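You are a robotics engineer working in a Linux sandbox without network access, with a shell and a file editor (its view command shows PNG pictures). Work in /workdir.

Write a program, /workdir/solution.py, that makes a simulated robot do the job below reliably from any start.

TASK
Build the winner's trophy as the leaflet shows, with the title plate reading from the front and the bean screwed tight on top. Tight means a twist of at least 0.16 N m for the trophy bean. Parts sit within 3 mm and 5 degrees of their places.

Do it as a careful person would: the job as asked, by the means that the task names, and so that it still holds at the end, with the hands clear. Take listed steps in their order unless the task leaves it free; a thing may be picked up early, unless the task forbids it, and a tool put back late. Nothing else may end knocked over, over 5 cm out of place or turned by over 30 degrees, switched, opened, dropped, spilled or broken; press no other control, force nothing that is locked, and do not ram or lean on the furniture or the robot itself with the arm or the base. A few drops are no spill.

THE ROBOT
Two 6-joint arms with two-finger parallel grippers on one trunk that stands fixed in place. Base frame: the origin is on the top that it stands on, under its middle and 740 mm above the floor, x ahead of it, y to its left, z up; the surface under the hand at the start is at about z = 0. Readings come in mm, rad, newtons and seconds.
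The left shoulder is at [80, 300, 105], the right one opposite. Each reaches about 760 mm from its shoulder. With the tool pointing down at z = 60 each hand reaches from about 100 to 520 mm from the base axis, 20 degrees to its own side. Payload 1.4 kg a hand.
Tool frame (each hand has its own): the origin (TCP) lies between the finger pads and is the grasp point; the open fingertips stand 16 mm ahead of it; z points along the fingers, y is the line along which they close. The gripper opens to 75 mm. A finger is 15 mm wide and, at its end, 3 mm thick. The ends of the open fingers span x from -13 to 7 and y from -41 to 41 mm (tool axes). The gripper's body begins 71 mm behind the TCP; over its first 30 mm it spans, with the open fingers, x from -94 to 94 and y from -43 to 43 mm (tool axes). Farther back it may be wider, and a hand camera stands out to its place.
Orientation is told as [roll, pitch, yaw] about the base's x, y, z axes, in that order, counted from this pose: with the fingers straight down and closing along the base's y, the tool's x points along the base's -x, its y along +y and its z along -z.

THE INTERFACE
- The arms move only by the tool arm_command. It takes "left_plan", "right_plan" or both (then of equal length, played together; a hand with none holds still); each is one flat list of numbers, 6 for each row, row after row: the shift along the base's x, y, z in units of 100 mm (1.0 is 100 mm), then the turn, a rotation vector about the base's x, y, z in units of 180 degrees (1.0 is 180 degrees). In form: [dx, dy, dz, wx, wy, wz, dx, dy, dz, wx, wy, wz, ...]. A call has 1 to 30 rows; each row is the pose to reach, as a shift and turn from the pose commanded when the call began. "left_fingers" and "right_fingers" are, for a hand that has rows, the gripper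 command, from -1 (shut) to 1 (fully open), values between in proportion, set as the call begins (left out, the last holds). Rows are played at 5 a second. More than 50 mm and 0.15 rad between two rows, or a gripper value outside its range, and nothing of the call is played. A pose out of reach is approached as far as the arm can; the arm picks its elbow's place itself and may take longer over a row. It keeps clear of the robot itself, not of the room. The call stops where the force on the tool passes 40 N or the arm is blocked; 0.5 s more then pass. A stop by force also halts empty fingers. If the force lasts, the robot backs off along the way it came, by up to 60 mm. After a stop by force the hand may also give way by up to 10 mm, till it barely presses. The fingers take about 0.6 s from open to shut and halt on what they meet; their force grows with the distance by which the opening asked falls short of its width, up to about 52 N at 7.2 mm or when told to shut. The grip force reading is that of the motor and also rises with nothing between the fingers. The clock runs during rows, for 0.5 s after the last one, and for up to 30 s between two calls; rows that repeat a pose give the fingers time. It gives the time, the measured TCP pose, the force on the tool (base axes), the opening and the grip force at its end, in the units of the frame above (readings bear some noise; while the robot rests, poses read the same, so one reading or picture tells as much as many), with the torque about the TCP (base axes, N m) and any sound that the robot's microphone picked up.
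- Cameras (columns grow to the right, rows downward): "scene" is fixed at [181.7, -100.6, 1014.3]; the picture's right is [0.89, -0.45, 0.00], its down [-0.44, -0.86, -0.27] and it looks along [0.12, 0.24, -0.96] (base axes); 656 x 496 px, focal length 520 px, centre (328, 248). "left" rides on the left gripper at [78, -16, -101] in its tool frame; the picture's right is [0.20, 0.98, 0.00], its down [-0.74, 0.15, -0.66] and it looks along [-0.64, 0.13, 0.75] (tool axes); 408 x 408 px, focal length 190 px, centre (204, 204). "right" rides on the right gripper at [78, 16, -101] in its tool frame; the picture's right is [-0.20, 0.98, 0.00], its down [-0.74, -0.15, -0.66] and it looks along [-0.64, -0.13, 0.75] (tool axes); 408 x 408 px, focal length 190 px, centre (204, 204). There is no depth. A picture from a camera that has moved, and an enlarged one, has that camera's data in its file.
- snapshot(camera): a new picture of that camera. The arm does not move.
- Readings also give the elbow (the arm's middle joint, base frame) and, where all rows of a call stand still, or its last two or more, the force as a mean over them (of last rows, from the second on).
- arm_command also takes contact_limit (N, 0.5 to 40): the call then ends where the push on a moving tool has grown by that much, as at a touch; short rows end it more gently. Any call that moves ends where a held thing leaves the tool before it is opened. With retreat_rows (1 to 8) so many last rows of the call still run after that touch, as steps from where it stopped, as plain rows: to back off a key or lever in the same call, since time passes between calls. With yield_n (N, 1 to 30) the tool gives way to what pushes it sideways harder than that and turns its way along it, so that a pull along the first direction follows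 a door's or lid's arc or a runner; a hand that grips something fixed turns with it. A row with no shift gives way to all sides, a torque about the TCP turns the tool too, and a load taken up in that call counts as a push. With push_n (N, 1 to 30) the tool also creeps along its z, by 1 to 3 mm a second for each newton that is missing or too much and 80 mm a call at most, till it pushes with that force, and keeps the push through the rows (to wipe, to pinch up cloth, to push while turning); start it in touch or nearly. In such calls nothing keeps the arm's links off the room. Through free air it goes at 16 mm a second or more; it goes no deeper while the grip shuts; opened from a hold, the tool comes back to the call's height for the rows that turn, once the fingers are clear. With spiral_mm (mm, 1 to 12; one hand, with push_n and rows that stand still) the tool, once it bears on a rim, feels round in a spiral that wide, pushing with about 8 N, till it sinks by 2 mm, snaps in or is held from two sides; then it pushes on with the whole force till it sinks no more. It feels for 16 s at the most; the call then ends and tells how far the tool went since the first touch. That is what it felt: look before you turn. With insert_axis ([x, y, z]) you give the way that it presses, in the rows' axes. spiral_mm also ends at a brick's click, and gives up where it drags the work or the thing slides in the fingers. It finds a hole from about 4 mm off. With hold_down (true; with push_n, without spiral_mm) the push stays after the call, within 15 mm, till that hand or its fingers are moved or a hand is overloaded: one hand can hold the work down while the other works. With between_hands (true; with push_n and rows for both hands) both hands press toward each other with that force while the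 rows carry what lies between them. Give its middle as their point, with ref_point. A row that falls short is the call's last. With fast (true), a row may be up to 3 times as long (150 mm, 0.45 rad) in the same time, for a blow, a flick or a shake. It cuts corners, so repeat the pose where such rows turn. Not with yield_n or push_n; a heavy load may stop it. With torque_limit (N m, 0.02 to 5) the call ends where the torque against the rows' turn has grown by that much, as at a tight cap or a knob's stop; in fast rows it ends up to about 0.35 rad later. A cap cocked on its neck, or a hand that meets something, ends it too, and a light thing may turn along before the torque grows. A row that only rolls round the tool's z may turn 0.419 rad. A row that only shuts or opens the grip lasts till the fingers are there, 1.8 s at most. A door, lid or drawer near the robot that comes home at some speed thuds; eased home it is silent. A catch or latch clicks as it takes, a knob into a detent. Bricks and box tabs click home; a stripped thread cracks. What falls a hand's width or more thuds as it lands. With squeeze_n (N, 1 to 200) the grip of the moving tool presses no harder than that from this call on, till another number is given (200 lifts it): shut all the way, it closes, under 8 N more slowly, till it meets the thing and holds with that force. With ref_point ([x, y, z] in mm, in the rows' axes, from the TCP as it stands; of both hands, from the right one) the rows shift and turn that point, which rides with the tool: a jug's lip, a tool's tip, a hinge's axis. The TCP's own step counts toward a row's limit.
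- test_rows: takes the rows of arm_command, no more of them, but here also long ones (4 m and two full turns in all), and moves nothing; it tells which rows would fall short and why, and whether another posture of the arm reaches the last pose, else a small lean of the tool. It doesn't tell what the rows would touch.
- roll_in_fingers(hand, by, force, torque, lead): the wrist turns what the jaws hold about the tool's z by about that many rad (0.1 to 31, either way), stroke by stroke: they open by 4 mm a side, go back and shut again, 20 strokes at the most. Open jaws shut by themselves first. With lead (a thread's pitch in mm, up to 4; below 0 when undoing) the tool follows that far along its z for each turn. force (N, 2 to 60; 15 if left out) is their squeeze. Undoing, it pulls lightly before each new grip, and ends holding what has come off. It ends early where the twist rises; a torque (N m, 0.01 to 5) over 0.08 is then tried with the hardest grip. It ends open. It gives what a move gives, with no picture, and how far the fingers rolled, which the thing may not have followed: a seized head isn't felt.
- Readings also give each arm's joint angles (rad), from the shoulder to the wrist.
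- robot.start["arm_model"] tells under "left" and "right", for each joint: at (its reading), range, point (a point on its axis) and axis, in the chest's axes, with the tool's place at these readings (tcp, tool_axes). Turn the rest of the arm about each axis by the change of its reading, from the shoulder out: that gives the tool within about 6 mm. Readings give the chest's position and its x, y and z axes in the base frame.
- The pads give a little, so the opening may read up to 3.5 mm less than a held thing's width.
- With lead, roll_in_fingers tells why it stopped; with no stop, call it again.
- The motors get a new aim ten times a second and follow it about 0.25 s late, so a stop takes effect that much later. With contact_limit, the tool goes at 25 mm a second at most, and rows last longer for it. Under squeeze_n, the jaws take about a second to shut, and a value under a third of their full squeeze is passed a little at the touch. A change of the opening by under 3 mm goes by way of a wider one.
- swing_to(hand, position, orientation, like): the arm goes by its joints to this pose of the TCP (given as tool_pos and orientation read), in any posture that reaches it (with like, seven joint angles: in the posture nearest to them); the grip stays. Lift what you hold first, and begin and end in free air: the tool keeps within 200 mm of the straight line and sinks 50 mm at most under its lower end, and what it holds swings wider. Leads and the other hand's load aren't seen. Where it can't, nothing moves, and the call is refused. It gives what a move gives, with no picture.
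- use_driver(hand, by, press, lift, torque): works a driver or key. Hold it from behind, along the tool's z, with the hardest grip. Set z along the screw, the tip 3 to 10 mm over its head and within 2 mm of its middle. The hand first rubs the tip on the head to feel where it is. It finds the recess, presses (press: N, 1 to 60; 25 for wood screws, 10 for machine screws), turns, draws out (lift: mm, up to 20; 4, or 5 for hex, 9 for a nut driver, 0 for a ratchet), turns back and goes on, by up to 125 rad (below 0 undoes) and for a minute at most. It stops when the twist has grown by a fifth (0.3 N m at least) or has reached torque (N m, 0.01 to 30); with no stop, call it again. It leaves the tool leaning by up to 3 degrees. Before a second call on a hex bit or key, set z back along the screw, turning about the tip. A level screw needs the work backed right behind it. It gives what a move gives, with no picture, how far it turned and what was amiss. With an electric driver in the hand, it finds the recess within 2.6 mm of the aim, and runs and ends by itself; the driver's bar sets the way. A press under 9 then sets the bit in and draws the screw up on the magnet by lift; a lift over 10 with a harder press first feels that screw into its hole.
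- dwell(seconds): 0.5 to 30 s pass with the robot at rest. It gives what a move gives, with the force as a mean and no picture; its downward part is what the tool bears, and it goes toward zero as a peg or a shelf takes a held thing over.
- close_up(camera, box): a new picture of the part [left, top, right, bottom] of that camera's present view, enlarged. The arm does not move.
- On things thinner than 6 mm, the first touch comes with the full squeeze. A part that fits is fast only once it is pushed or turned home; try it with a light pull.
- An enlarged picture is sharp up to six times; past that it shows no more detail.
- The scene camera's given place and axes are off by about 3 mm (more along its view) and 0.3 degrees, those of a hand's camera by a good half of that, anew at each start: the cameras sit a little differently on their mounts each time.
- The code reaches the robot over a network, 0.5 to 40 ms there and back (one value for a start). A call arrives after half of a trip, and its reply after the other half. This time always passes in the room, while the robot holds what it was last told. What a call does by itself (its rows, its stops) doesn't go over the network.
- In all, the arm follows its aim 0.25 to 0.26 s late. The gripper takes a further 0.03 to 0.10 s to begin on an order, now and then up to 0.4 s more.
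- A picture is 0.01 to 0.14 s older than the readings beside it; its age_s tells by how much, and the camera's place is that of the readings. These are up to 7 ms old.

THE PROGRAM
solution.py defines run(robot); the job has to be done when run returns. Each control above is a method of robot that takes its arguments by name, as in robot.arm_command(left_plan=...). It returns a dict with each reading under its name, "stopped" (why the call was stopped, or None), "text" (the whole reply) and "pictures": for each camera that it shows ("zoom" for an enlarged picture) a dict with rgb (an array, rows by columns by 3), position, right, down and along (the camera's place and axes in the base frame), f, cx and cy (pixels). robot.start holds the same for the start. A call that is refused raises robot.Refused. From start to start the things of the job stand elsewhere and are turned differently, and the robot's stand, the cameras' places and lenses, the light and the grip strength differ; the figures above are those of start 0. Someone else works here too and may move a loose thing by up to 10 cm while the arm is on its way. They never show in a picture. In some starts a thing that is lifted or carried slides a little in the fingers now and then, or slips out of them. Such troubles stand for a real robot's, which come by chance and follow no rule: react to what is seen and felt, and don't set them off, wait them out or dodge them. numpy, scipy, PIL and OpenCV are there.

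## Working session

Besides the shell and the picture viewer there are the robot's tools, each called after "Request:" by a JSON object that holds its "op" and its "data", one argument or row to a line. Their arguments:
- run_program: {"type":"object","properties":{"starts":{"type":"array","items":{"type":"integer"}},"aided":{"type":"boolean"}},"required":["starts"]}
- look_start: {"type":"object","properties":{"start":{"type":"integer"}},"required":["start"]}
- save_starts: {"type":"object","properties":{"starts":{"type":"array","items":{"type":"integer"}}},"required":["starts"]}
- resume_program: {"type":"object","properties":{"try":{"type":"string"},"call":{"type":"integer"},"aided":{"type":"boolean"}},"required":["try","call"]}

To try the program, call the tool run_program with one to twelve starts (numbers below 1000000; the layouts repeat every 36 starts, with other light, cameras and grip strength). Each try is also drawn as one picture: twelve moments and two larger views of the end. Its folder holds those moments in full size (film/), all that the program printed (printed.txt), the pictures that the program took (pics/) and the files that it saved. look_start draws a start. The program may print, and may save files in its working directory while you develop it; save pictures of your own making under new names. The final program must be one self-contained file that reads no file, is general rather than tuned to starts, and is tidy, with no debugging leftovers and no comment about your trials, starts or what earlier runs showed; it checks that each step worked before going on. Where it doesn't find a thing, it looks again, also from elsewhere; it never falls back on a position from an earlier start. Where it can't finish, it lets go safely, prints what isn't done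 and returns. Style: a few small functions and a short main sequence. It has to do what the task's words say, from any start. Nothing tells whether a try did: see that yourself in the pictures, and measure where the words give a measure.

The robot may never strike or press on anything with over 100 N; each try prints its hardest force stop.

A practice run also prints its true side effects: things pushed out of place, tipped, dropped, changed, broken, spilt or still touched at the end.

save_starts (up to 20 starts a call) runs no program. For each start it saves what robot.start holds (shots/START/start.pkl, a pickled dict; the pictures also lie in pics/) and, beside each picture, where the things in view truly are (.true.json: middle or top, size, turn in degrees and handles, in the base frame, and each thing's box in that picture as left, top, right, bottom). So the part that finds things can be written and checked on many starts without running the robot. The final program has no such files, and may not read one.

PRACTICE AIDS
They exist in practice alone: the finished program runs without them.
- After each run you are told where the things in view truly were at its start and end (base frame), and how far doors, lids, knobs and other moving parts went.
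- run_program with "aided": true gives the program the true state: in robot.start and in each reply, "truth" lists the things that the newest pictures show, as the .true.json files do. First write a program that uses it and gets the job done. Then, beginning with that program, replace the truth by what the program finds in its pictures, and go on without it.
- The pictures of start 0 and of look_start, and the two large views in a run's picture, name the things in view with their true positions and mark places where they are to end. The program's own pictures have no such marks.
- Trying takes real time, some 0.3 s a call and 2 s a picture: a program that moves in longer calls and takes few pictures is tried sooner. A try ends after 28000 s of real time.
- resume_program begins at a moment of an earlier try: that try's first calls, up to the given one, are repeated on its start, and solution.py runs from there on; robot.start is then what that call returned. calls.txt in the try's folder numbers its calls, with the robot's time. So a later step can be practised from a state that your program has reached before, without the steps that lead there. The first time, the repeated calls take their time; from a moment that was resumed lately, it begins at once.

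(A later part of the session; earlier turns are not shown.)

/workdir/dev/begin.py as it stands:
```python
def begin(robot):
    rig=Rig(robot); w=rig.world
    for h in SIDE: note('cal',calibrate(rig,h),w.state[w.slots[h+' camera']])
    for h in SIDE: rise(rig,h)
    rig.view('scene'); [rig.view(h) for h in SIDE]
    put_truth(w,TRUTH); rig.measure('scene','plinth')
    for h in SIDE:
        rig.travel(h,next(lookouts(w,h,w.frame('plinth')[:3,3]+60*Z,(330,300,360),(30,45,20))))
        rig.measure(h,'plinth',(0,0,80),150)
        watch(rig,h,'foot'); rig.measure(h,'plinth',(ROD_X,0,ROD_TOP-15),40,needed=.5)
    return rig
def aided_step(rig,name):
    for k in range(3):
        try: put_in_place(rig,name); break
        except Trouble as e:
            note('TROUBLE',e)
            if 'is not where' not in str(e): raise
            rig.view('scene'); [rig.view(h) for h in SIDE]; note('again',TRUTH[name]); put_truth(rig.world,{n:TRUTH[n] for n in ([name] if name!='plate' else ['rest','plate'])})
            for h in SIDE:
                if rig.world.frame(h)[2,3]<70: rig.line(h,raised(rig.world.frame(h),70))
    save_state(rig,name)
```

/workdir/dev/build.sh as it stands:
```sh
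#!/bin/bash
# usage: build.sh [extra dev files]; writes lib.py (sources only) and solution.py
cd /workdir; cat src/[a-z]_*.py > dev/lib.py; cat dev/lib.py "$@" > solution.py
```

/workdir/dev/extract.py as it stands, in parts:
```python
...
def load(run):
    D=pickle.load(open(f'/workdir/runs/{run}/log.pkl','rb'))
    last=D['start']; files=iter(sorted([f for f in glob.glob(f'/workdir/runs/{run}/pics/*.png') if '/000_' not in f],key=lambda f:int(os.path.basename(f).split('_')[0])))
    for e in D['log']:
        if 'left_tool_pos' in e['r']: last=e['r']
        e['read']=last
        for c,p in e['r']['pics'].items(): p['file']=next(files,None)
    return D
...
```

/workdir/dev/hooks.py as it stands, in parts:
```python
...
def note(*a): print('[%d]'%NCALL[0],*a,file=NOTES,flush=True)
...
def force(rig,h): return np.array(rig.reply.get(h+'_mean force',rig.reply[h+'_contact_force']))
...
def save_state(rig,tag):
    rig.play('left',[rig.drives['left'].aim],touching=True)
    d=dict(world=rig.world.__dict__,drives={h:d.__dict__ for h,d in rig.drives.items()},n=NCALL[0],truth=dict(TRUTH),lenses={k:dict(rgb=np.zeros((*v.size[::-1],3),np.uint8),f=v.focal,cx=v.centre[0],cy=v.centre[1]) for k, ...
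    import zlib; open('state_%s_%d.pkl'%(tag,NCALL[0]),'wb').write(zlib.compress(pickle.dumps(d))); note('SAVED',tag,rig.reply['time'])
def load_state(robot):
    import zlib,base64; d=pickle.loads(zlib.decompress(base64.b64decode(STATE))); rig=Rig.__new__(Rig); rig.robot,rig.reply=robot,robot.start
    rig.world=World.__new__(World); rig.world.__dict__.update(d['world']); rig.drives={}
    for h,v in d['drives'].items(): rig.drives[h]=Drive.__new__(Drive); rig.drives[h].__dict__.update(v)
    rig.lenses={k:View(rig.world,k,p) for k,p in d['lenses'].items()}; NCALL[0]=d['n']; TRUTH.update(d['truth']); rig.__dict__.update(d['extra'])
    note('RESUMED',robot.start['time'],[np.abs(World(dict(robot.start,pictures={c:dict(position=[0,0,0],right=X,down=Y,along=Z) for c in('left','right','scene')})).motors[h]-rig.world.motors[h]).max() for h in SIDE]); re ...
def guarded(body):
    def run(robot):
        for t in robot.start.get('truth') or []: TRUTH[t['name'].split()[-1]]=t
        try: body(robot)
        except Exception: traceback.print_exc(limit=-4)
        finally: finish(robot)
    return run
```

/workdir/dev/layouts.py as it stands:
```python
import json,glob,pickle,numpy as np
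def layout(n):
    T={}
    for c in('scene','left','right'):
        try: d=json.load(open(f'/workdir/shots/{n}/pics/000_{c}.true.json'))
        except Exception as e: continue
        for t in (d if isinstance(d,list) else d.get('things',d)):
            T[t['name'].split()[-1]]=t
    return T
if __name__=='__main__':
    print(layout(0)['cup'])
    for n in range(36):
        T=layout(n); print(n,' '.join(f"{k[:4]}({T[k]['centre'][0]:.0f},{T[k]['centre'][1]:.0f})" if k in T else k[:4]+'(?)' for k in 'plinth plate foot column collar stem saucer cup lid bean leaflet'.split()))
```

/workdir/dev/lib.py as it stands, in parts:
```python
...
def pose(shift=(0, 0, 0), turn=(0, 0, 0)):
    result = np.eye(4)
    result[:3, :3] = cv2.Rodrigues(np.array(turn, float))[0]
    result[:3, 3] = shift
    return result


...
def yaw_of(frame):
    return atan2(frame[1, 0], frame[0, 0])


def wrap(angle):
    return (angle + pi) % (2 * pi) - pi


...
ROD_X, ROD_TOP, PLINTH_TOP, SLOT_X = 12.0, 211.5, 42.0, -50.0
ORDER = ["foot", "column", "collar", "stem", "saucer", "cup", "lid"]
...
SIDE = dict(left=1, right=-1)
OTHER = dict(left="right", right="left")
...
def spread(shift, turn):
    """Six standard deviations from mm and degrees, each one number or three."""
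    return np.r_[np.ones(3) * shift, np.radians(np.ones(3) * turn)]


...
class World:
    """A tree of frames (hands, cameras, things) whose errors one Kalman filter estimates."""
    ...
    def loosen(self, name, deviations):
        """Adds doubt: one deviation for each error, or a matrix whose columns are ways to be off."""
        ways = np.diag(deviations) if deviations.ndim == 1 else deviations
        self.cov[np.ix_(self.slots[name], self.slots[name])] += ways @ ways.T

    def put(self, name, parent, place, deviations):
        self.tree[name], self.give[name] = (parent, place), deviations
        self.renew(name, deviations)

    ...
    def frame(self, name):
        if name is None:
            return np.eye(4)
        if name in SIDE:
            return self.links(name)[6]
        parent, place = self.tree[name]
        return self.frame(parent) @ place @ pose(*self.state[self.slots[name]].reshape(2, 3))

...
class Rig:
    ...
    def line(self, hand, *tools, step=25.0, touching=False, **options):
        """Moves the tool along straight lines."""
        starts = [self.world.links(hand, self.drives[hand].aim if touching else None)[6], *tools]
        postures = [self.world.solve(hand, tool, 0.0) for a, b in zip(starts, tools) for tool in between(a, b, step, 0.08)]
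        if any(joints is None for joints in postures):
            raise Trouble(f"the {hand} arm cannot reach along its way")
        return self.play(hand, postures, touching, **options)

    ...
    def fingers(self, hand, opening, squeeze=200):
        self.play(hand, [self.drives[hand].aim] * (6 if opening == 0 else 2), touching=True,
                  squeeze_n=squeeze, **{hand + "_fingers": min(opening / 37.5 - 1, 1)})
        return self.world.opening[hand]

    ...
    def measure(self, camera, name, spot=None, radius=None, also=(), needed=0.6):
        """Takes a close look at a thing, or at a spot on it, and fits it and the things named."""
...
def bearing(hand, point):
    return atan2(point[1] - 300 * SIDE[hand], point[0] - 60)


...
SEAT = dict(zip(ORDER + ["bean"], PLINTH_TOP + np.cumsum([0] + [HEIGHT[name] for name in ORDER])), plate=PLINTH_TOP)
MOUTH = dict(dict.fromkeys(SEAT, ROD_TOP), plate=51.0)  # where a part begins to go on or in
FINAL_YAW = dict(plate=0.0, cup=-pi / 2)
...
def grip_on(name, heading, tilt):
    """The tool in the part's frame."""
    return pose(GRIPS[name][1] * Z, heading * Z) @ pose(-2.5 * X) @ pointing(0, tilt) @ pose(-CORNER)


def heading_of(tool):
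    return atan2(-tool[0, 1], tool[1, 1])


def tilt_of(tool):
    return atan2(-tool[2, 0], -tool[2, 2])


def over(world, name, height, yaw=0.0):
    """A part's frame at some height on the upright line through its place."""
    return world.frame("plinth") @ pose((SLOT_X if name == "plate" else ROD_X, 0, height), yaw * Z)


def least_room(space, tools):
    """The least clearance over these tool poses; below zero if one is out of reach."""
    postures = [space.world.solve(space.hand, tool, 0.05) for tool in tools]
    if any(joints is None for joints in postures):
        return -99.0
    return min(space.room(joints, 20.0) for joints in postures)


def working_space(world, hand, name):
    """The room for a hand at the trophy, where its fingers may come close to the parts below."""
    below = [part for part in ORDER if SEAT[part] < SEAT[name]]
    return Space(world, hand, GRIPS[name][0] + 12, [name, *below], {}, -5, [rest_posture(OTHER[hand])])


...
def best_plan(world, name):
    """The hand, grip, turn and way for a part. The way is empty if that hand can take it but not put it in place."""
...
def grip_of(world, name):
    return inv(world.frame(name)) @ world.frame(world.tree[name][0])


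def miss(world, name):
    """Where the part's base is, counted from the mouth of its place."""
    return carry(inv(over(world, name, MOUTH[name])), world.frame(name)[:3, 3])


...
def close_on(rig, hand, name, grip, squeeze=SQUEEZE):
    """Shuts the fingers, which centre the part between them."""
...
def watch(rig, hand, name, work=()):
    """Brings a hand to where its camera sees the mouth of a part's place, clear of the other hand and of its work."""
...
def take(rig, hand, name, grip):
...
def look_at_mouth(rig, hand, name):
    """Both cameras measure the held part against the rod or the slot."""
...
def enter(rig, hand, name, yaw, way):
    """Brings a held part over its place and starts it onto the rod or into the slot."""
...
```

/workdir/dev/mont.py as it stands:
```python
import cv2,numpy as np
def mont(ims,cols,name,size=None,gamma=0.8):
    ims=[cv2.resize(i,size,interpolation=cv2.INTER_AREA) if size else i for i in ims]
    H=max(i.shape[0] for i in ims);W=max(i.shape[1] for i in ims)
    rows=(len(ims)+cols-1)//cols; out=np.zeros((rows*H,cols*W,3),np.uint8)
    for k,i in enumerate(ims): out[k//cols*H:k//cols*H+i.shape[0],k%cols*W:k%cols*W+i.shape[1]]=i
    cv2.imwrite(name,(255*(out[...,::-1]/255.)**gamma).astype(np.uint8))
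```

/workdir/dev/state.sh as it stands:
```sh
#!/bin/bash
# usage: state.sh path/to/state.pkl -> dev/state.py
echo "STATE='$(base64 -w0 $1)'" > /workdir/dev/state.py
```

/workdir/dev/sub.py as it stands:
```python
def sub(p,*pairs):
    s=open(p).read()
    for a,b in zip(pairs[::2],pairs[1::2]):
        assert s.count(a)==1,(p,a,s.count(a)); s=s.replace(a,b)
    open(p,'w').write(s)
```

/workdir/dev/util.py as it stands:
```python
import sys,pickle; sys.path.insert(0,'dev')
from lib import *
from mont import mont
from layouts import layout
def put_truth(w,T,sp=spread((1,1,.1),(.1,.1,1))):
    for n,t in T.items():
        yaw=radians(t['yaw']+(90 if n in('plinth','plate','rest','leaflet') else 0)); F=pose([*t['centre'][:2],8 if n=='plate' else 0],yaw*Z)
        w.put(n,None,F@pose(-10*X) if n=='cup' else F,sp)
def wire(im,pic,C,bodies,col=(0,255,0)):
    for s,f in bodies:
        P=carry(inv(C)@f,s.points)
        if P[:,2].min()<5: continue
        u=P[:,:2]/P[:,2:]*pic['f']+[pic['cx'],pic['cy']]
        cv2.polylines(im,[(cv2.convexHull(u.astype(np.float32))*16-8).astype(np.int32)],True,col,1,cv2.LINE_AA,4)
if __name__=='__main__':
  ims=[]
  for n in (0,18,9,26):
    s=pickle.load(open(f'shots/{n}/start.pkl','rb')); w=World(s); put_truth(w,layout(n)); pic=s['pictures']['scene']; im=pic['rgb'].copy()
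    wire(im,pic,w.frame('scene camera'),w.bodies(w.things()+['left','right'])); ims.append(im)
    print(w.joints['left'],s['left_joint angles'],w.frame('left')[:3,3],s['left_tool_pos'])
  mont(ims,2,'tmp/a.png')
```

```bash
cd /workdir && cat runs/022_start7/notes.txt | sed -e "s/{'name': //g" -e "s/'size': [^]]*], //g" -e "s/'trophy plinth.*//" | cut -c1-210; ls runs/022_start7
```

```text
[43] RESUMED 57.8 [np.float64(0.0), np.float64(0.0)]
[43] ===== foot left tilt 35 ends 0.0 yaw 64
[46]    fit left foot share 0.88 side 3.2 depth 2.7 (d 178 f 611)
[48]    fit left foot share 0.70 side 0.3 depth 0.1 (d 143 f 719)
[50] closed foot 54.4 [-0.63  2.18 -0.97] [-0.51  0.01  0.29] [-0.67  3.08  0.49]
[55]    fit right plinth share 0.75 side 1.6 depth -0.1 (d 358 f 1094)
[55]    fit right foot share 0.83 side 1.4 depth 1.0 (d 253 f 1094)
[56]    fit left plinth share 0.86 side 1.0 depth -0.1 (d 309 f 712)
[56]    fit left foot share 0.73 side 0.2 depth -0.1 (d 139 f 712)
[56] seen [ 0.36  2.28 19.42] sd [0.4  0.65 0.42] in hand [ 0.33 -0.01 -0.33 -0.13  0.09  0.07]
[59]    fit right plinth share 0.81 side 0.5 depth -0.0 (d 359 f 1142)
[59]    fit right foot share 0.88 side 0.9 depth 0.3 (d 256 f 1142)
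[60]    fit left plinth share 0.97 side 0.1 depth -0.0 (d 295 f 706)
[60]    fit left foot share 0.73 side 0.0 depth 0.1 (d 139 f 706)
[60] seen [0.05 0.34 4.61] sd [0.3  0.52 0.43] in hand [ 0.47 -0.   -0.24 -0.19  0.03 -0.13]
[61] at -4 [-0.45 -0.3  -3.62] [ 4.5 -2.1  1.9]
[62] pushed [ -0.03  -0.39 -18.28] [ 4.5 -2.2  2.1]
[63]    fit right plinth share 1.00 side 0.2 depth 0.0 (d 359 f 1142)
[63]    fit right foot share 0.90 side 0.9 depth 0.7 (d 261 f 1142)
[64]    fit left plinth share 0.95 side 0.7 depth 0.2 (d 273 f 669)
[64]    fit left foot share 0.68 side 0.4 depth 0.1 (d 139 f 669)
[64] seen [ -0.79  -0.5  -18.56] sd [0.34 0.47 0.36] in hand [ 0.37 -0.01 -0.62 -0.12 -0.16 -0.26]
[65] before pivot [ -0.43  -0.38 -38.21] [ 4.1 -3.1  2.1]
[67] pivoted [  0.    -0.   -35.89] [-0.5 -2.8 -1.6] 54.7 'trophy foot', 'centre': [302.0, 0.0, 182.0], 'yaw': 65.0, 'tilt': 7, 'foot_top_z': [170.0, 195.0]}
[68]    fit left foot share 0.75 side 0.6 depth 0.5 (d 139 f 706)
[68]    fit left plinth share 0.69 side 0.7 depth -1.0 (d 220 f 706)
[69]    fit right foot share 0.92 side 0.3 depth 0.2 (d 268 f 1142)
[69]    fit right plinth share 0.56 side 0.0 depth 0.0 (d 359 f 1142)
[69] pivot seen [ -0.17  -1.07 -37.6 ] [-1.36  0.06 -0.43 -0.04  5.51 -0.5 ] 'trophy foot', 'centre': [302.0, 0.0, 182.0], 'yaw': 65.0, 'tilt': 7, 'foot_top_z': [170.0, 195.0]}
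[70] low [-0.45 -4.86 38.49] [-0.6  8.7 12.2]
[71] seat [-1.37 -5.04 15.89] [-0.9  5.4  6. ]
[75] seated None [0. 0. 0. 0. 0. 0.] 'trophy foot', 'centre': [302.0, 1.0, 51.0], 'yaw': 69.0, 'tilt': 0, 'foot_top_z': [42.0, 60.0]} 
[76] SAVED foot 113.9
[76] ===== column right tilt 35 ends 0.0 yaw -2
[78]    fit right column share 0.89 side 3.2 depth 1.0 (d 170 f 693)
[80]    fit right column share 0.96 side 0.8 depth -0.2 (d 140 f 882)
[82] closed column 32.8 [-0.31 -0.49  0.08] [-0.22 -0.24  0.17] [-0.52 -0.91  1.31]
[86]    fit left plinth share 0.79 side 0.6 depth -0.1 (d 361 f 1142)
[86]    fit left column share 1.00 side 5.6 depth -1.6 (d 254 f 1142)
[87]    fit right plinth share 0.87 side 2.4 depth -0.3 (d 312 f 681)
[87]    fit right column share 0.95 side 0.6 depth 0.2 (d 136 f 681)
[87] seen [ 2.13  2.11 24.94] sd [0.31 0.43 0.35] in hand [ 0.2   1.37  1.83  0.17  0.2  -0.01]
[90]    fit left plinth share 0.86 side 0.5 depth 0.1 (d 360 f 1142)
[90]    fit left column share 0.95 side 0.6 depth 0.1 (d 257 f 1142)
[91]    fit right plinth share 0.95 side 0.5 depth -0.0 (d 294 f 693)
[91]    fit right column share 0.95 side 0.1 depth -0.6 (d 136 f 693)
[91] seen [1.7  0.45 4.89] sd [0.22 0.34 0.31] in hand [ 0.09  0.96  2.12  0.5   0.12 -0.88]
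[92] at -4 [-0.66 -0.28 -5.36] [3.5 2.1 3.4]
[93] pushed [ -0.94  -0.71 -18.55] [3.8 2.4 2.8]
[94]    fit left plinth share 1.00 side 0.2 depth -0.0 (d 360 f 1142)
[94]    fit left column share 0.99 side 1.4 depth -0.2 (d 261 f 1142)
[95]    fit right plinth share 0.94 side 0.0 depth -0.0 (d 275 f 669)
[95]    fit right column share 0.91 side 0.7 depth -0.0 (d 136 f 669)
[95] seen [ -0.42  -0.19 -17.38] sd [0.24 0.33 0.32] in hand [ 0.12  1.04  2.14  0.51  0.12 -1.51]
[96] before pivot [ -0.29   0.27 -38.2 ] [2.4 3.  2. ]
[98] pivoted [ -0.     0.   -36.71] [5.  3.5 2.4] 32.6 'trophy column', 'centre': [302.0, -1.0, 190.0], 'yaw': 10.0, 'tilt': 1, 'foot_top_z': [173.0, 207.0]}
[99]    fit right column share 0.97 side 1.9 depth 0.4 (d 137 f 872)
[99]    fit right plinth share 0.75 side 1.7 depth 0.6 (d 216 f 872)
[100]    fit left column share 0.96 side 1.7 depth 0.8 (d 267 f 1142)
[100]    fit left plinth share 0.87 side 0.2 depth 0.1 (d 361 f 1142)
[100] pivot seen [  0.48  -1.01 -37.12] [-0.19  0.33 -1.58 -0.15 -0.77  0.35] 'trophy column', 'centre': [302.0, -1.0, 190.0], 'yaw': 10.0, 'tilt': 1, 'foot_top_z': [173.0, 207.0]}
[101] low [-0.52  0.62 12.25] [ 0.7 -0.7  1.7]
[102] seat [-1.1   0.85  1.2 ] [0.  1.4 2.6]
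[106] seated None [0. 0. 0. 0. 0. 0.] 'trophy column', 'centre': [301.0, 0.0, 77.0], 'yaw': 11.0, 'tilt': 0, 'foot_top_z': [60.0, 94.0]} 
[107] SAVED column 159.8
[107] ===== collar right tilt 35 ends 0.0 yaw -77
[109]    fit right collar share 0.87 side 1.3 depth -0.5 (d 177 f 754)
[111]    fit right collar share 0.96 side 0.6 depth -0.3 (d 142 f 936)
[113] closed collar 40.3 [ 1.83 -0.4   0.62] [ 0.1   0.08 -0.12] [ 0.37 -0.12  2.02]
[117]    fit left plinth share 0.86 side 0.3 depth -0.0 (d 361 f 1142)
[117]    fit left collar share 0.97 side 2.1 depth -0.5 (d 258 f 1142)
[118]    fit right plinth share 0.83 side 1.1 depth -0.2 (d 307 f 693)
[118]    fit right collar share 0.82 side 0.2 depth -0.1 (d 137 f 693)
[118] seen [ 1.56 -0.02 24.81] sd [0.35 0.35 0.27] in hand [-0.63  1.07  1.87  0.22  0.12 -0.51]
[121]    fit left plinth share 0.89 side 0.0 depth -0.0 (d 361 f 1142)
[121]    fit left collar share 0.93 side 0.1 depth -0.1 (d 259 f 1142)
[122]    fit right plinth share 0.92 side 0.8 depth -0.1 (d 289 f 681)
[122]    fit right collar share 0.97 side 0.1 depth -0.0 (d 137 f 681)
[122] seen [1.38 0.68 5.9 ] sd [0.26 0.25 0.26] in hand [-0.57  1.12  1.87  0.23  0.07 -0.73]
[123] at -4 [ 0.55 -0.48 -4.76] [2.  3.1 2. ]
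[124] pushed [  0.65  -0.64 -19.27] [1.4 3.3 1.6]
[125]    fit left plinth share 1.00 side 0.0 depth -0.0 (d 361 f 1142)
[125]    fit left collar share 0.84 side 0.5 depth -0.1 (d 266 f 1142)
[126]    fit right plinth share 1.00 side 0.2 depth 0.1 (d 267 f 658)
[126]    fit right collar share 0.90 side 0.1 depth 0.1 (d 137 f 658)
[126] seen [  0.09  -0.68 -19.04] sd [0.27 0.26 0.24] in hand [-0.44  0.93  1.97  0.2   0.11 -1.18]
[127] before pivot [  0.31  -0.24 -38.63] [2.6 2.8 1.9]
[129] pivoted [  0.     0.   -37.01] [2.  3.6 2.3] 40.9 'trophy collar', 'centre': [302.0, 0.0, 178.0], 'yaw': -77.0, 'tilt': 10, 'foot_top_z': [167.0, 189.0]}
[130]    fit right collar share 0.54 side 0.0 depth 0.0 (d 137 f 903)
[130]    fit right plinth share 0.88 side 1.4 depth 0.8 (d 213 f 903)
[131]    fit left collar share 0.54 side 0.0 depth 0.0 (d 271 f 1142)
[131]    fit left plinth share 0.87 side 0.4 depth -0.1 (d 361 f 1142)
[131] pivot seen [  0.55  -0.48 -35.86] [0. 0. 0. 0. 0. 0.] 'trophy collar', 'centre': [302.0, 0.0, 178.0], 'yaw': -77.0, 'tilt': 10, 'foot_top_z': [167.0, 189.0]}
[132] low [-0.33  0.62 12.55] [ 0.6 -1.1  3. ]
[133] seat [0.41 1.36 3.75] [-0.2 -1.1  3.4]
[138]    fit right collar share 0.95 side 0.3 depth -0.2 (d 304 f 1142)
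[138]    fit right plinth share 0.93 side 0.7 depth -0.1 (d 357 f 1142)
[138] seated 0.9544948016700755 [-0.23 -0.06  0.66 -0.04  0.1  -1.06] 'trophy collar', 'centre': [302.0, 1.0, 100.0], 'yaw': -79.0, 'tilt': 0, 'foot_top_z': [94.0, 106.0]} 
[139] SAVED collar 202.9
[139] ===== stem left tilt 35 ends 0.0 yaw -215
[141]    fit left stem share 0.99 side 0.3 depth -0.6 (d 178 f 892)
[143]    fit left stem share 0.97 side 0.9 depth -0.3 (d 144 f 1142)
[145] closed stem 25.0 [ 0.11 -1.    0.12] [0.12 0.34 0.07] [-0.97 -1.03  1.91]
[149]    fit right plinth share 0.81 side 0.5 depth -0.8 (d 358 f 1142)
[149]    fit right stem share 1.00 side 1.6 depth -0.2 (d 253 f 1142)
[150]    fit left plinth share 0.81 side 1.1 depth -0.1 (d 306 f 706)
[150]    fit left stem share 0.97 side 0.3 depth -0.1 (d 139 f 706)
[150] seen [-0.12 -1.7  21.56] sd [0.35 0.34 0.31] in hand [-0.45 -0.04  1.85 -0.07  0.23 -0.04]
[153]    fit right plinth share 0.67 side 3.3 depth 1.0 (d 357 f 1142)
[153]    fit right stem share 0.91 side 1.5 depth -0.2 (d 257 f 1142)
[154]    fit left plinth share 0.74 side 3.6 depth -0.4 (d 290 f 693)
[154]    fit left stem share 0.93 side 0.1 depth -0.2 (d 139 f 693)
[154] seen [2.05 0.62 4.13] sd [0.47 0.45 0.41] in hand [-0.47 -0.    1.8   0.07  0.07  1.09]
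[155] at -4 [-0.67 -0.99 -4.47] [ 2.2 -3.7  2.8]
[156] pushed [ -0.59  -0.89 -18.29] [ 0.8 -3.5  3.1]
[157]    fit right plinth share 1.00 side 0.2 depth 0.0 (d 357 f 1142)
[157]    fit right stem share 0.97 side 0.4 depth -0.3 (d 260 f 1142)
[158]    fit left plinth share 1.00 side 0.6 depth -0.0 (d 269 f 669)
[158]    fit left stem share 0.97 side 0.1 depth -0.1 (d 139 f 669)
[158] seen [ -0.22  -0.9  -18.35] sd [0.25 0.24 0.42] in hand [-0.69  0.04  1.82  0.14  0.25 -0.24]
[159] before pivot [ -0.81  -0.5  -37.89] [ 3.4 -1.7  1.2]
[161] pivoted [  0.     0.   -36.02] [ 1.8 -4.6  1.9] 25.7 'trophy stem', 'centre': [302.0, 0.0, 184.0], 'yaw': 146.0, 'tilt': 6, 'foot_top_z': [173.0, 196.0]}
[162]    fit left stem share 0.94 side 1.4 depth -1.1 (d 139 f 1142)
[162]    fit left plinth share 0.98 side 1.6 depth 0.3 (d 214 f 1142)
[163]    fit right stem share 1.00 side 1.5 depth -0.3 (d 266 f 1142)
[163]    fit right plinth share 0.92 side 0.3 depth 0.1 (d 357 f 1142)
[163] pivot seen [  0.24  -0.99 -36.65] [-0.34 -1.06 -0.79  1.02  5.23  0.54] 'trophy stem', 'centre': [302.0, 0.0, 184.0], 'yaw': 146.0, 'tilt': 6, 'foot_top_z': [173.0, 196.0]}
[164] low [-1.07  0.19  9.93] [0.6 0.4 3.5]
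[165] seat [-0.05 -0.3   1.29] [-0.5  1.5  3.6]
[170]    fit left stem share 0.97 side 1.3 depth 0.2 (d 299 f 1142)
[170]    fit left plinth share 1.00 side 0.1 depth -0.0 (d 361 f 1142)
[170] seated 0.9714248645222228 [-0.06 -0.09  0.32  0.16  0.17 -1.38] 'trophy stem', 'centre': [302.0, 0.0, 116.0], 'yaw': 146.0, 'tilt': 0, 'foot_top_z': [106.0, 126.0]} 
[171] SAVED stem 245.6
[171] ===== saucer right tilt 35 ends 0.0 yaw -79
[173]    fit right saucer share 0.82 side 2.2 depth 0.2 (d 182 f 488)
[175]    fit right saucer share 0.92 side 0.7 depth -0.6 (d 147 f 532)
[177] closed saucer 26.6 [ 0.56 -1.59 -0.51] [ 0.34 -0.1   0.22] [-0.21  0.01  2.24]
[181]    fit left plinth share 0.77 side 0.7 depth 0.9 (d 362 f 924)
[181]    fit left saucer share 0.69 side 1.8 depth -0.2 (d 257 f 924)
[182]    fit right plinth share 0.98 side 0.3 depth -0.0 (d 315 f 551)
[182]    fit right saucer share 0.96 side 0.0 depth -0.2 (d 140 f 551)
[182] seen [ 1.45 -0.38 22.5 ] sd [0.4  0.39 0.42] in hand [-0.4   0.65  0.78  0.05  0.07  6.29]
[185]    fit left plinth share 0.93 side 0.2 depth -0.1 (d 362 f 936)
[185]    fit left saucer share 0.65 side 0.3 depth -0.0 (d 259 f 936)
[186]    fit right plinth share 0.95 side 0.1 depth 0.0 (d 299 f 543)
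[186]    fit right saucer share 0.98 side 0.0 depth -0.1 (d 140 f 543)
[186] seen [-0.    0.15  5.02] sd [0.41 0.35 0.47] in hand [-0.37  0.59  0.81  0.01  0.1   6.46]
[187] at -4 [ 0.72 -0.03 -4.  ] [1.7 2.5 2.9]
[188] pushed [  0.68   0.15 -18.  ] [2.6 3.  2.7]
[189]    fit left plinth share 1.00 side 0.1 depth 0.0 (d 362 f 936)
[189]    fit left saucer share 0.98 side 0.4 depth 0.0 (d 265 f 936)
[190]    fit right plinth share 0.97 side 0.1 depth 0.0 (d 278 f 518)
[190]    fit right saucer share 0.98 side 0.2 depth -0.1 (d 140 f 518)
[190] seen [  0.42   0.14 -18.36] sd [0.25 0.23 0.28] in hand [-0.32  0.5   0.79 -0.12  0.13  6.84]
[191] low [-0.59 -0.26 10.6 ] [3.3 3.1 1. ]
[192] seat [-0.05  0.95  1.22] [2.8 3.4 2.2]
[197]    fit right saucer share 0.94 side 0.1 depth -0.2 (d 286 f 817)
[197]    fit right plinth share 0.89 side 0.4 depth 0.0 (d 358 f 817)
[197] seated 0.9358153357992844 [-0.26 -0.3   0.06 -0.    0.05 -0.49] 'trophy saucer', 'centre': [302.0, 1.0, 136.0], 'yaw': -86.0, 'tilt': 0, 'foot_top_z': [126.0, 146.0]} 
[198] SAVED saucer 281.7
[198] ===== cup right tilt 35 ends 0.0 yaw -90
[200]    fit right cup share 0.86 side 1.2 depth -0.5 (d 180 f 451)
[202]    fit right cup share 0.75 side 1.0 depth -0.1 (d 145 f 485)
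[204] closed cup 56.9 [-1.85 -0.28 -2.78] [ 0.27  0.13 -0.23] [-0.44 -0.24  0.2 ]
[208]    fit left plinth share 0.79 side 0.3 depth -0.0 (d 363 f 809)
[208]    fit left cup share 0.95 side 1.8 depth -1.9 (d 255 f 809)
[209]    fit right plinth share 0.79 side 1.8 depth -0.1 (d 321 f 491)
[209]    fit right cup share 0.79 side 1.8 depth -0.6 (d 140 f 491)
[209] seen [ 1.11  0.33 19.73] sd [1.18 1.28 1.19] in hand [-0.3   0.11 -1.05 -0.45 -0.49  0.  ]
[212]    fit left plinth share 0.92 side 1.6 depth 0.5 (d 361 f 817)
[212]    fit left cup share 0.77 side 1.0 depth -0.5 (d 256 f 817)
[213]    fit right plinth share 0.97 side 0.9 depth -0.0 (d 305 f 479)
[213]    fit right cup share 0.78 side 0.1 depth -0.2 (d 140 f 479)
[213] seen [0.54 1.31 4.49] sd [0.33 0.46 0.44] in hand [-0.48  0.29 -1.09 -0.16 -0.35  0.14]
[214] at -4 [-0.6   0.79 -3.66] [3.1 0.9 1.2]
[215] pushed [ -1.     0.29 -18.16] [1.3 2.3 0.8]
[216]    fit left plinth share 1.00 side 0.1 depth -0.0 (d 362 f 826)
[216]    fit left cup share 0.80 side 1.1 depth -0.3 (d 261 f 826)
[217]    fit right plinth share 0.92 side 0.3 depth 0.0 (d 285 f 468)
[217]    fit right cup share 0.82 side 0.3 depth -0.4 (d 141 f 468)
[217] seen [ -0.53   0.47 -19.01] sd [0.33 0.43 0.42] in hand [-0.68  0.44 -1.29 -0.01 -0.27  0.01]
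[218] low [-0.24  0.2  10.5 ] [2.7 3.2 1.9]
[219] seat [-0.03  0.25  0.24] [3.4 2.9 3.9]
[224]    fit right cup share 0.62 side 0.8 depth -0.2 (d 275 f 800)
[224]    fit right plinth share 0.60 side 0.0 depth 0.0 (d 359 f 800)
[224] seated 0.6240365002200524 [-0.05 -0.09  0.15 -0.22 -0.14 -1.28] 'trophy cup', 'centre': [302.0, -9.0, 165.0], 'yaw': -90.0, 'tilt': 0, 'foot_top_z': [146.0, 184.0]} 
[225] SAVED cup 319.8
[225] ===== lid right tilt 35 ends 0.0 yaw 69
[227]    fit right lid share 0.73 side 2.7 depth 2.0 (d 179 f 607)
[229]    fit right lid share 0.72 side 1.1 depth 0.0 (d 146 f 712)
[231] closed lid 22.3 [ 0.51 -0.67 -0.17] [ 0.23 -0.18  0.39] [-1.28 -0.45  1.82]
[235]    fit left plinth share 0.81 side 0.6 depth -0.0 (d 362 f 1142)
[235]    fit left lid share 0.90 side 2.6 depth 0.4 (d 254 f 1142)
[236]    fit right plinth share 0.86 side 0.6 depth 0.3 (d 312 f 706)
[236]    fit right lid share 0.86 side 0.7 depth -0.1 (d 137 f 706)
[236] seen [-1.74  1.21 23.53] sd [1.2  1.19 1.16] in hand [-1.28  0.09  1.   -1.44 -2.09  0.96]
[239]    fit left plinth share 0.89 side 0.1 depth -0.0 (d 362 f 1142)
[239]    fit left lid share 0.89 side 0.6 depth -0.1 (d 258 f 1142)
[240]    fit right plinth share 1.00 side 0.5 depth -0.0 (d 298 f 681)
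[240]    fit right lid share 0.82 side 0.1 depth -0.2 (d 137 f 681)
[240] seen [-0.5   0.17  5.  ] sd [0.27 0.26 0.32] in hand [-1.67  0.27  1.12 -1.22 -1.63  1.43]
[241] at -4 [ 0.87 -0.56 -4.38] [3.4 1.8 3. ]
[242] pushed [  0.94   0.41 -17.45] [3.3 2.8 3. ]
[243]    fit left lid share 0.92 side 0.4 depth 0.2 (d 264 f 1142)
[244]    fit right plinth share 1.00 side 0.3 depth -0.1 (d 276 f 647)
[244]    fit right lid share 0.87 side 0.3 depth 0.1 (d 136 f 647)
[244] seen [  0.87   0.7  -17.67] sd [0.81 0.79 0.77] in hand [-1.58  0.21  1.1  -1.51 -2.11  2.96]
[245] low [ 0.15 -0.72 10.62] [-1.8 -3.1 -2.7]
[246] seat [ 1.41 -0.12  0.74] [3.7 3.3 2.6]
[251]    fit right lid share 0.66 side 2.9 depth 0.0 (d 265 f 1142)
[251]    fit right plinth share 0.51 side 0.0 depth 0.0 (d 360 f 1142)
[251] seated 0.6640027170854443 [ 0.01 -0.25  1.    0.07  0.02  0.89] 'trophy lid', 'centre': [302.0, -1.0, 192.0], 'yaw': 65.0, 'tilt': 0, 'foot_top_z': [184.0, 201.0]} 
[252] SAVED lid 359.7
calls.txt
film
film.png
log.pkl
notes.txt
pics
printed.txt
solution.py
state_collar_139.pkl
state_column_107.pkl
state_cup_225.pkl
state_foot_76.pkl
state_lid_252.pkl
state_saucer_198.pkl
state_stem_171.pkl
```

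View /workdir/runs/022_start7/film.png

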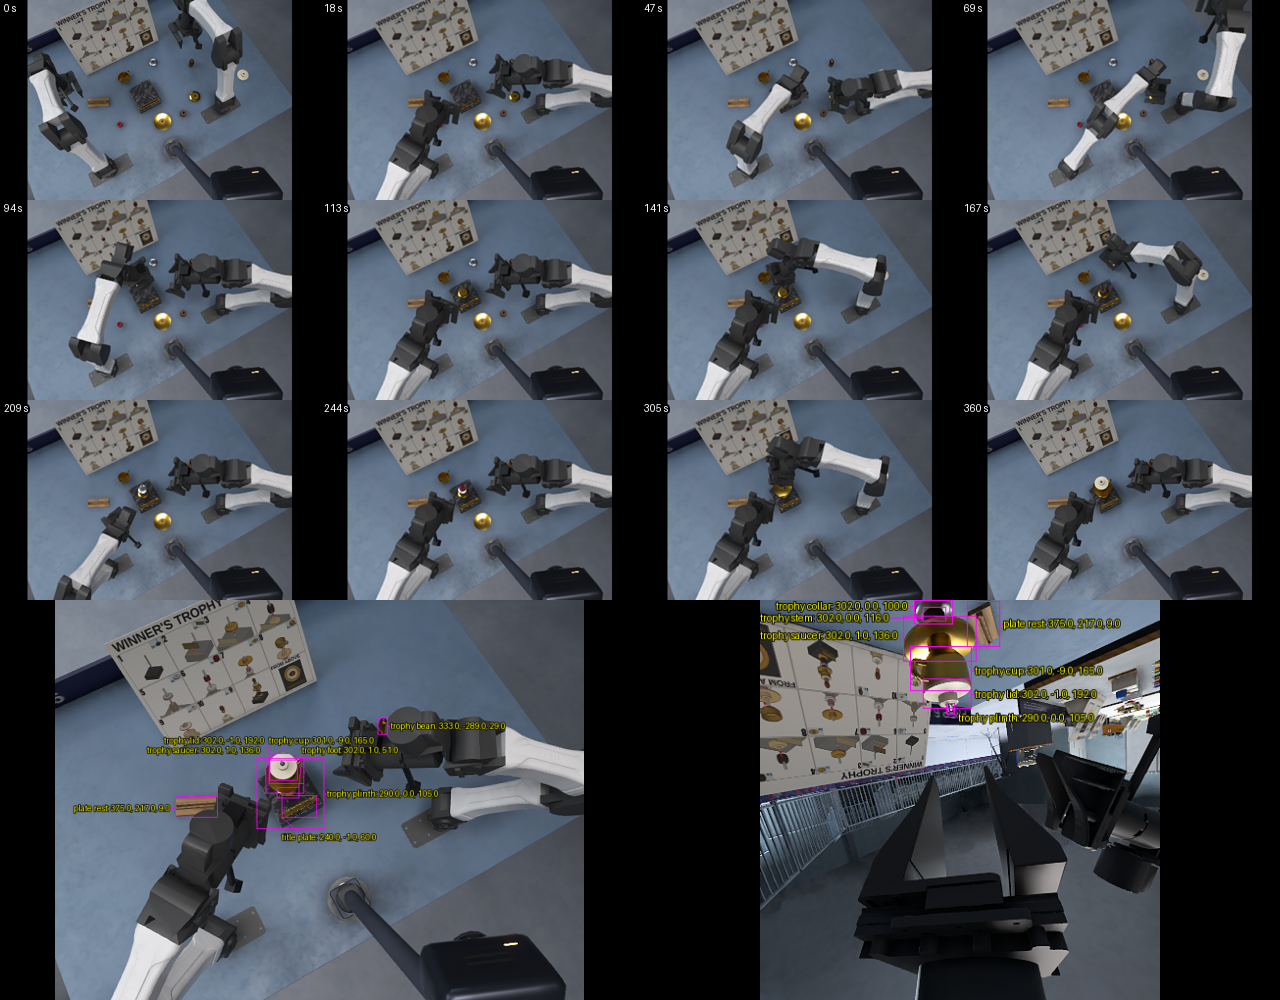

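```bash
cd /workdir && cat > tmp/t.py <<'EOF'
import sys; sys.path.insert(0,'dev')
from util import *
seen=set()
for n in range(36):
    T=layout(n); key=tuple(T['plinth']['centre'][:2])
    if key in seen: continue
    seen.add(key)
    s=pickle.load(open(f'shots/{n}/start.pkl','rb')); w=World(s); put_truth(w,T); out=[]
    for name in ['plate']+ORDER+['bean']: w.put(name,'plinth',inv(w.frame('plinth'))@over(w,name,SEAT[name],FINAL_YAW.get(name,0)),spread(1,1))
    for h in SIDE:
        sp=working_space(w,h,'bean'); b=bearing(h,over(w,'bean',0)[:3,3])
        for tilt in (15,20,25,30,35,45):
            ok=[least_room(sp,[over(w,'bean',z)@grip_on('bean',b+radians(a),radians(tilt)) for z in (201,212)])>8 for a in range(-150,151,5)]
            runs=''.join('01'[int(o)] for o in ok); best=max(runs.split('0'),key=len); i=runs.find(best)
            out.append('%s%d:%d..%d'%(h[0],tilt,-150+5*i,-150+5*(i+len(best)-1)) if best else '%s%d:-'%(h[0],tilt))
    print(n,key,' '.join(out))
EOF
python tmp/t.py; python - <<'EOF'
import sys; sys.path.insert(0,'/workdir/dev')
import pickle
for run in ('021_start7','022_start7'):
    D=pickle.load(open(f'/workdir/runs/{run}/log.pkl','rb')); last=None
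    for e in D['log']:
        for t in e['r'].get('truth') or []:
            if t['name']=='plate rest' and t['centre']!=last: last=t['centre']; print(run,e['n'],last,t['yaw'])
EOF
```

```text
0 (290.0, 50.0) l15:- l20:- l25:-30..30 l30:-40..40 l35:-50..50 l45:-55..55 r15:- r20:- r25:- r30:-25..25 r35:-40..40 r45:-55..55
1 (290.0, -150.0) l15:- l20:- l25:- l30:- l35:- l45:-30..30 r15:- r20:- r25:-35..35 r30:-45..45 r35:-50..50 r45:-55..55
5 (290.0, -50.0) l15:- l20:- l25:- l30:-25..25 l35:-40..40 l45:-55..55 r15:- r20:- r25:-30..30 r30:-40..40 r35:-50..50 r45:-55..55
6 (291.0, 250.0) l15:- l20:- l25:-30..30 l30:-40..40 l35:-45..45 l45:-50..50 r15:- r20:- r25:- r30:- r35:- r45:-
7 (290.0, 0.0) l15:- l20:- l25:-15..15 l30:-35..35 l35:-45..45 l45:-55..55 r15:- r20:- r25:-15..15 r30:-35..35 r35:-45..45 r45:-55..55
9 (240.0, 100.0) l15:- l20:- l25:-30..30 l30:-40..40 l35:-50..50 l45:-50..50 r15:- r20:- r25:- r30:-15..15 r35:-35..35 r45:-50..50
10 (240.0, 0.0) l15:- l20:- l25:-25..25 l30:-40..40 l35:-50..50 l45:-55..55 r15:- r20:- r25:-25..25 r30:-40..40 r35:-50..50 r45:-55..55
11 (240.0, -200.0) l15:- l20:- l25:- l30:- l35:- l45:-15..15 r15:- r20:- r25:-20..20 r30:-35..35 r35:-40..40 r45:-40..40
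12 (290.0, 100.0) l15:- l20:- l25:-35..35 l30:-45..45 l35:-50..50 l45:-55..55 r15:- r20:- r25:- r30:- r35:-25..25 r45:-50..50
22 (290.0, 150.0) l15:- l20:- l25:-35..35 l30:-45..45 l35:-50..50 l45:-55..55 r15:- r20:- r25:- r30:- r35:- r45:-30..30
35 (240.0, -100.0) l15:- l20:- l25:- l30:-15..15 l35:-35..35 l45:-50..50 r15:- r20:- r25:-30..30 r30:-40..40 r35:-50..50 r45:-50..50
021_start7 1 [377.0, 216.0, 9.0] -114.0
021_start7 24 [375.0, 217.0, 9.0] -114.0
022_start7 44 [375.0, 217.0, 9.0] -114.0
```

```bash
cd /workdir && cat > dev/e9.py <<'EOF'
def stroke_range(world,hand,name,tilt):
    space=working_space(world,hand,name); line=over(world,name,0); middle=bearing(hand,line[:3,3])-yaw_of(line); ends=[]
    for sign in (1,-1):
        a=0
        while a<90 and least_room(space,[over(world,name,z)@grip_on(name,middle+sign*radians(a+4),tilt) for z in (SEAT[name],SEAT[name]+11)])>8: a+=4
        ends.append(middle+sign*radians(a))
    return ends
def mom(rig,h): return np.array(rig.reply[h+'_moment'])
def tb(): return [(n,TRUTH[n]['centre'],TRUTH[n]['yaw'],TRUTH[n]['tilt']) for n in ('bean','plinth')]+[TRUTH[n]['yaw'] for n in('lid','cup')]
def body(robot):
    rig=load_state(robot); w=rig.world; name='bean'
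    hand,grip,yaw,way=best_plan(w,name); hi,lo=stroke_range(w,hand,name,tilt_of(grip)); note(hand,hi*57,lo*57)
    yaw=hi-heading_of(grip)
    take(rig,hand,name,grip)
    work=[over(w,name,205)@grip_on(name,h,radians(t)) for t in (35,45) for h in np.linspace(hi,lo,5)]
    enter(rig,hand,name,yaw,way)
    watch(rig,OTHER[hand],name,work); save_state(rig,'beanon')
    look_at_mouth(rig,hand,name); note(tb())
    rig.line(hand,*[over(w,name,ROD_TOP-14,yaw-t)@grip_of(w,name) for t in np.linspace(0,hi-lo,12)],touching=True); note('first stroke',miss(w,name),force(rig,hand),mom(rig,hand),tb())
    w.loosen(name,w.give[name]); look_at_mouth(rig,hand,name)
    tilt=radians(45); hi,lo=stroke_range(w,hand,name,tilt); note('range',hi*57,lo*57)
    for k in range(5):
        z=MOUTH[name]+miss(w,name)[2]; yaw=yaw_of(inv(w.frame('plinth'))@w.frame(name)); g=grip_of(w,name); h0=heading_of(g)+yaw; h0=hi+wrap(h0-hi)
        rig.line(hand,w.frame(hand),touching=True); rig.fingers(hand,54)
        w.put(name,'plinth',pose((ROD_X,0,z),yaw*Z),spread((.3,.3,1),(.5,.5,4)))
        rig.line(hand,*[over(w,name,z)@grip_on(name,h0+(hi-h0)*t,tilt_of(g)+(tilt-tilt_of(g))*t) for t in np.linspace(0,1,12)])
        rig.measure(OTHER[hand],name,also=['plinth','lid','cup']); rig.measure(hand,name,also=['lid']); note('seen',miss(w,name),yaw_of(w.frame(name))*57.3,tb())
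        z=MOUTH[name]+miss(w,name)[2]; yaw=yaw_of(inv(w.frame('plinth'))@w.frame(name))
        close_on(rig,hand,name,grip_on(name,hi-yaw,tilt),25); m0=mom(rig,hand)
        s=rig.line(hand,*[over(w,name,z-2,yaw-t)@grip_of(w,name) for t in np.linspace(0,hi-lo,12)],touching=True,torque_limit=0.25); note('stroke',k,s,rig.reply['time'],miss(w,name),force(rig,hand),m0,mom(rig,hand),tb())
    save_state(rig,'bean5')
run=guarded(body)
EOF
dev/state.sh runs/022_start7/state_lid_252.pkl; dev/build.sh dev/hooks.py dev/begin.py dev/state.py dev/e9.py; tail -3 runs/022_start7/calls.txt
```

```text
250 358.4 s arm_command
251 358.4 s close_up
252 359.7 s arm_command
```

Request:
{"op": "resume_program", "data": {
  "try": "022_start7",
  "call": 252,
  "aided": true
}}

```text
start 7: the program ran to its end; ended at 379 s after 9 calls; force stops 0; side effects: trophy bean is still touched; picture: runs/023_start7/film.png
truly, at the start (base frame, mm): title plate middle [377.0, 216.0, 26.0], turned -114.0 degrees; trophy foot middle [176.0, -218.0, 9.0], turned 23.0 degrees; trophy column middle [127.0, -123.0, 17.0], turned 46.0 degrees; trophy collar middle [438.0, -124.0, 6.0], turned -103.0 degrees; trophy stem middle [227.0, 171.0, 10.0], turned -156.0 degrees; trophy saucer middle [142.0, -15.0, 10.0], turned -56.0 degrees; trophy cup middle [430.0, 41.0, 19.0], turned -57.0 degrees; trophy lid middle [157.0, -496.0, 9.0], turned -1.0 degrees; trophy bean middle [333.0, -289.0, 29.0], turned 165.0 degrees; plate rest middle [377.0, 216.0, 9.0], turned -114.0 degrees; trophy plinth middle [290.0, 0.0, 105.0], turned -90.0 degrees; leaflet middle [635.0, 0.0, 133.0], turned -90.0 degrees
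truly, at the end (base frame, mm): title plate middle [240.0, -1.0, 60.0], turned -90.0 degrees; trophy foot middle [302.0, 1.0, 51.0], turned 69.0 degrees; trophy column middle [301.0, 0.0, 77.0], turned 11.0 degrees; trophy collar middle [302.0, 0.0, 100.0], turned -79.0 degrees; trophy saucer middle [302.0, 1.0, 136.0], turned -86.0 degrees; trophy cup middle [301.0, -9.0, 165.0], turned -90.0 degrees; trophy lid middle [302.0, -1.0, 192.0], turned 65.0 degrees; trophy bean middle [328.0, -290.0, 99.0], turned 164.0 degrees; trophy plinth middle [290.0, 0.0, 105.0], turned -90.0 degrees; leaflet middle [635.0, 0.0, 133.0], turned -90.0 degrees; plate rest middle [375.0, 217.0, 9.0], turned -114.0 degrees
Traceback (most recent call last):
  File "solution.py", line 1104, in run
    try: body(robot)
         ~~~~^^^^^^^
  File "solution.py", line 1145, in body
    enter(rig,hand,name,yaw,way)
    ~~~~~^^^^^^^^^^^^^^^^^^^^^^^
  File "solution.py", line 980, in enter
    rig.travel(hand, world.solve(hand, at(22)))
    ~~~~~~~~~~^^^^^^^^^^^^^^^^^^^^^^^^^^^^^^^^^
  File "solution.py", line 688, in travel
    raise Trouble(f"the {hand} arm cannot reach its goal")
<run_path>.Trouble: the right arm cannot reach its goal
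```

```bash
cd /workdir; cat runs/023_start7/notes.txt | cut -c1-200; python - <<'EOF'
import sys; sys.path.insert(0,'dev')
from sub import sub
sub('dev/e9.py',"def stroke_range(world,hand,name,tilt):","def stroke_range(world,hand,name,tilt,up=11):","SEAT[name]+11)","SEAT[name]+up)","hi,lo=stroke_range(w,hand,name,tilt_of(grip)); note(hand,hi*57,lo*57)","hi=stroke_range(w,hand,name,tilt_of(grip),40)[0]; lo=stroke_range(w,hand,name,tilt_of(grip),15)[1]; note(hand,hi*57,lo*57)")
EOF
dev/build.sh dev/hooks.py dev/begin.py dev/state.py dev/e9.py
```

```text
[252] RESUMED 359.7 [np.float64(0.0), np.float64(0.0)]
[252] right 98.70956589394646 3.205149224816736
[254]    fit right bean share 0.72 side 1.0 depth 0.1 (d 173 f 593)
[256]    fit right bean share 0.77 side 0.8 depth -0.7 (d 142 f 681)
[258] closed bean 20.0 [0.57 0.02 0.4 ] [-0.08  0.05 -0.2 ] [-0.42 -0.81  1.64]
```

Request:
{"op": "resume_program", "data": {
  "try": "022_start7",
  "call": 252,
  "aided": true
}}

```text
start 7: the program ran to its end; ended at 515 s after 70 calls; force stops 0; side effects: trophy bean is still touched; picture: runs/024_start7/film.png
truly, at the start (base frame, mm): title plate middle [377.0, 216.0, 26.0], turned -114.0 degrees; trophy foot middle [176.0, -218.0, 9.0], turned 23.0 degrees; trophy column middle [127.0, -123.0, 17.0], turned 46.0 degrees; trophy collar middle [438.0, -124.0, 6.0], turned -103.0 degrees; trophy stem middle [227.0, 171.0, 10.0], turned -156.0 degrees; trophy saucer middle [142.0, -15.0, 10.0], turned -56.0 degrees; trophy cup middle [430.0, 41.0, 19.0], turned -57.0 degrees; trophy lid middle [157.0, -496.0, 9.0], turned -1.0 degrees; trophy bean middle [333.0, -289.0, 29.0], turned 165.0 degrees; plate rest middle [377.0, 216.0,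 9.0], turned -114.0 degrees; trophy plinth middle [290.0, 0.0, 105.0], turned -90.0 degrees; leaflet middle [635.0, 0.0, 133.0], turned -90.0 degrees
truly, at the end (base frame, mm): title plate middle [241.0, -1.0, 60.0], turned -90.0 degrees; trophy foot middle [302.0, 1.0, 51.0], turned 69.0 degrees; trophy collar middle [302.0, 0.0, 100.0], turned -79.0 degrees; trophy stem middle [302.0, 0.0, 116.0], turned 146.0 degrees; trophy saucer middle [302.0, 1.0, 136.0], turned -86.0 degrees; trophy cup middle [302.0, -9.0, 165.0], turned -90.0 degrees; trophy lid middle [302.0, -1.0, 192.0], turned 65.0 degrees; trophy bean middle [302.0, 0.0, 233.0], turned -14.0 degrees; trophy plinth middle [290.0, 0.0, 105.0], turned -90.0 degrees; plate rest middle [375.0, 217.0, 9.0], turned -114.0 degrees; leaflet middle [635.0, 0.0, 133.0], turned -90.0 degrees
```

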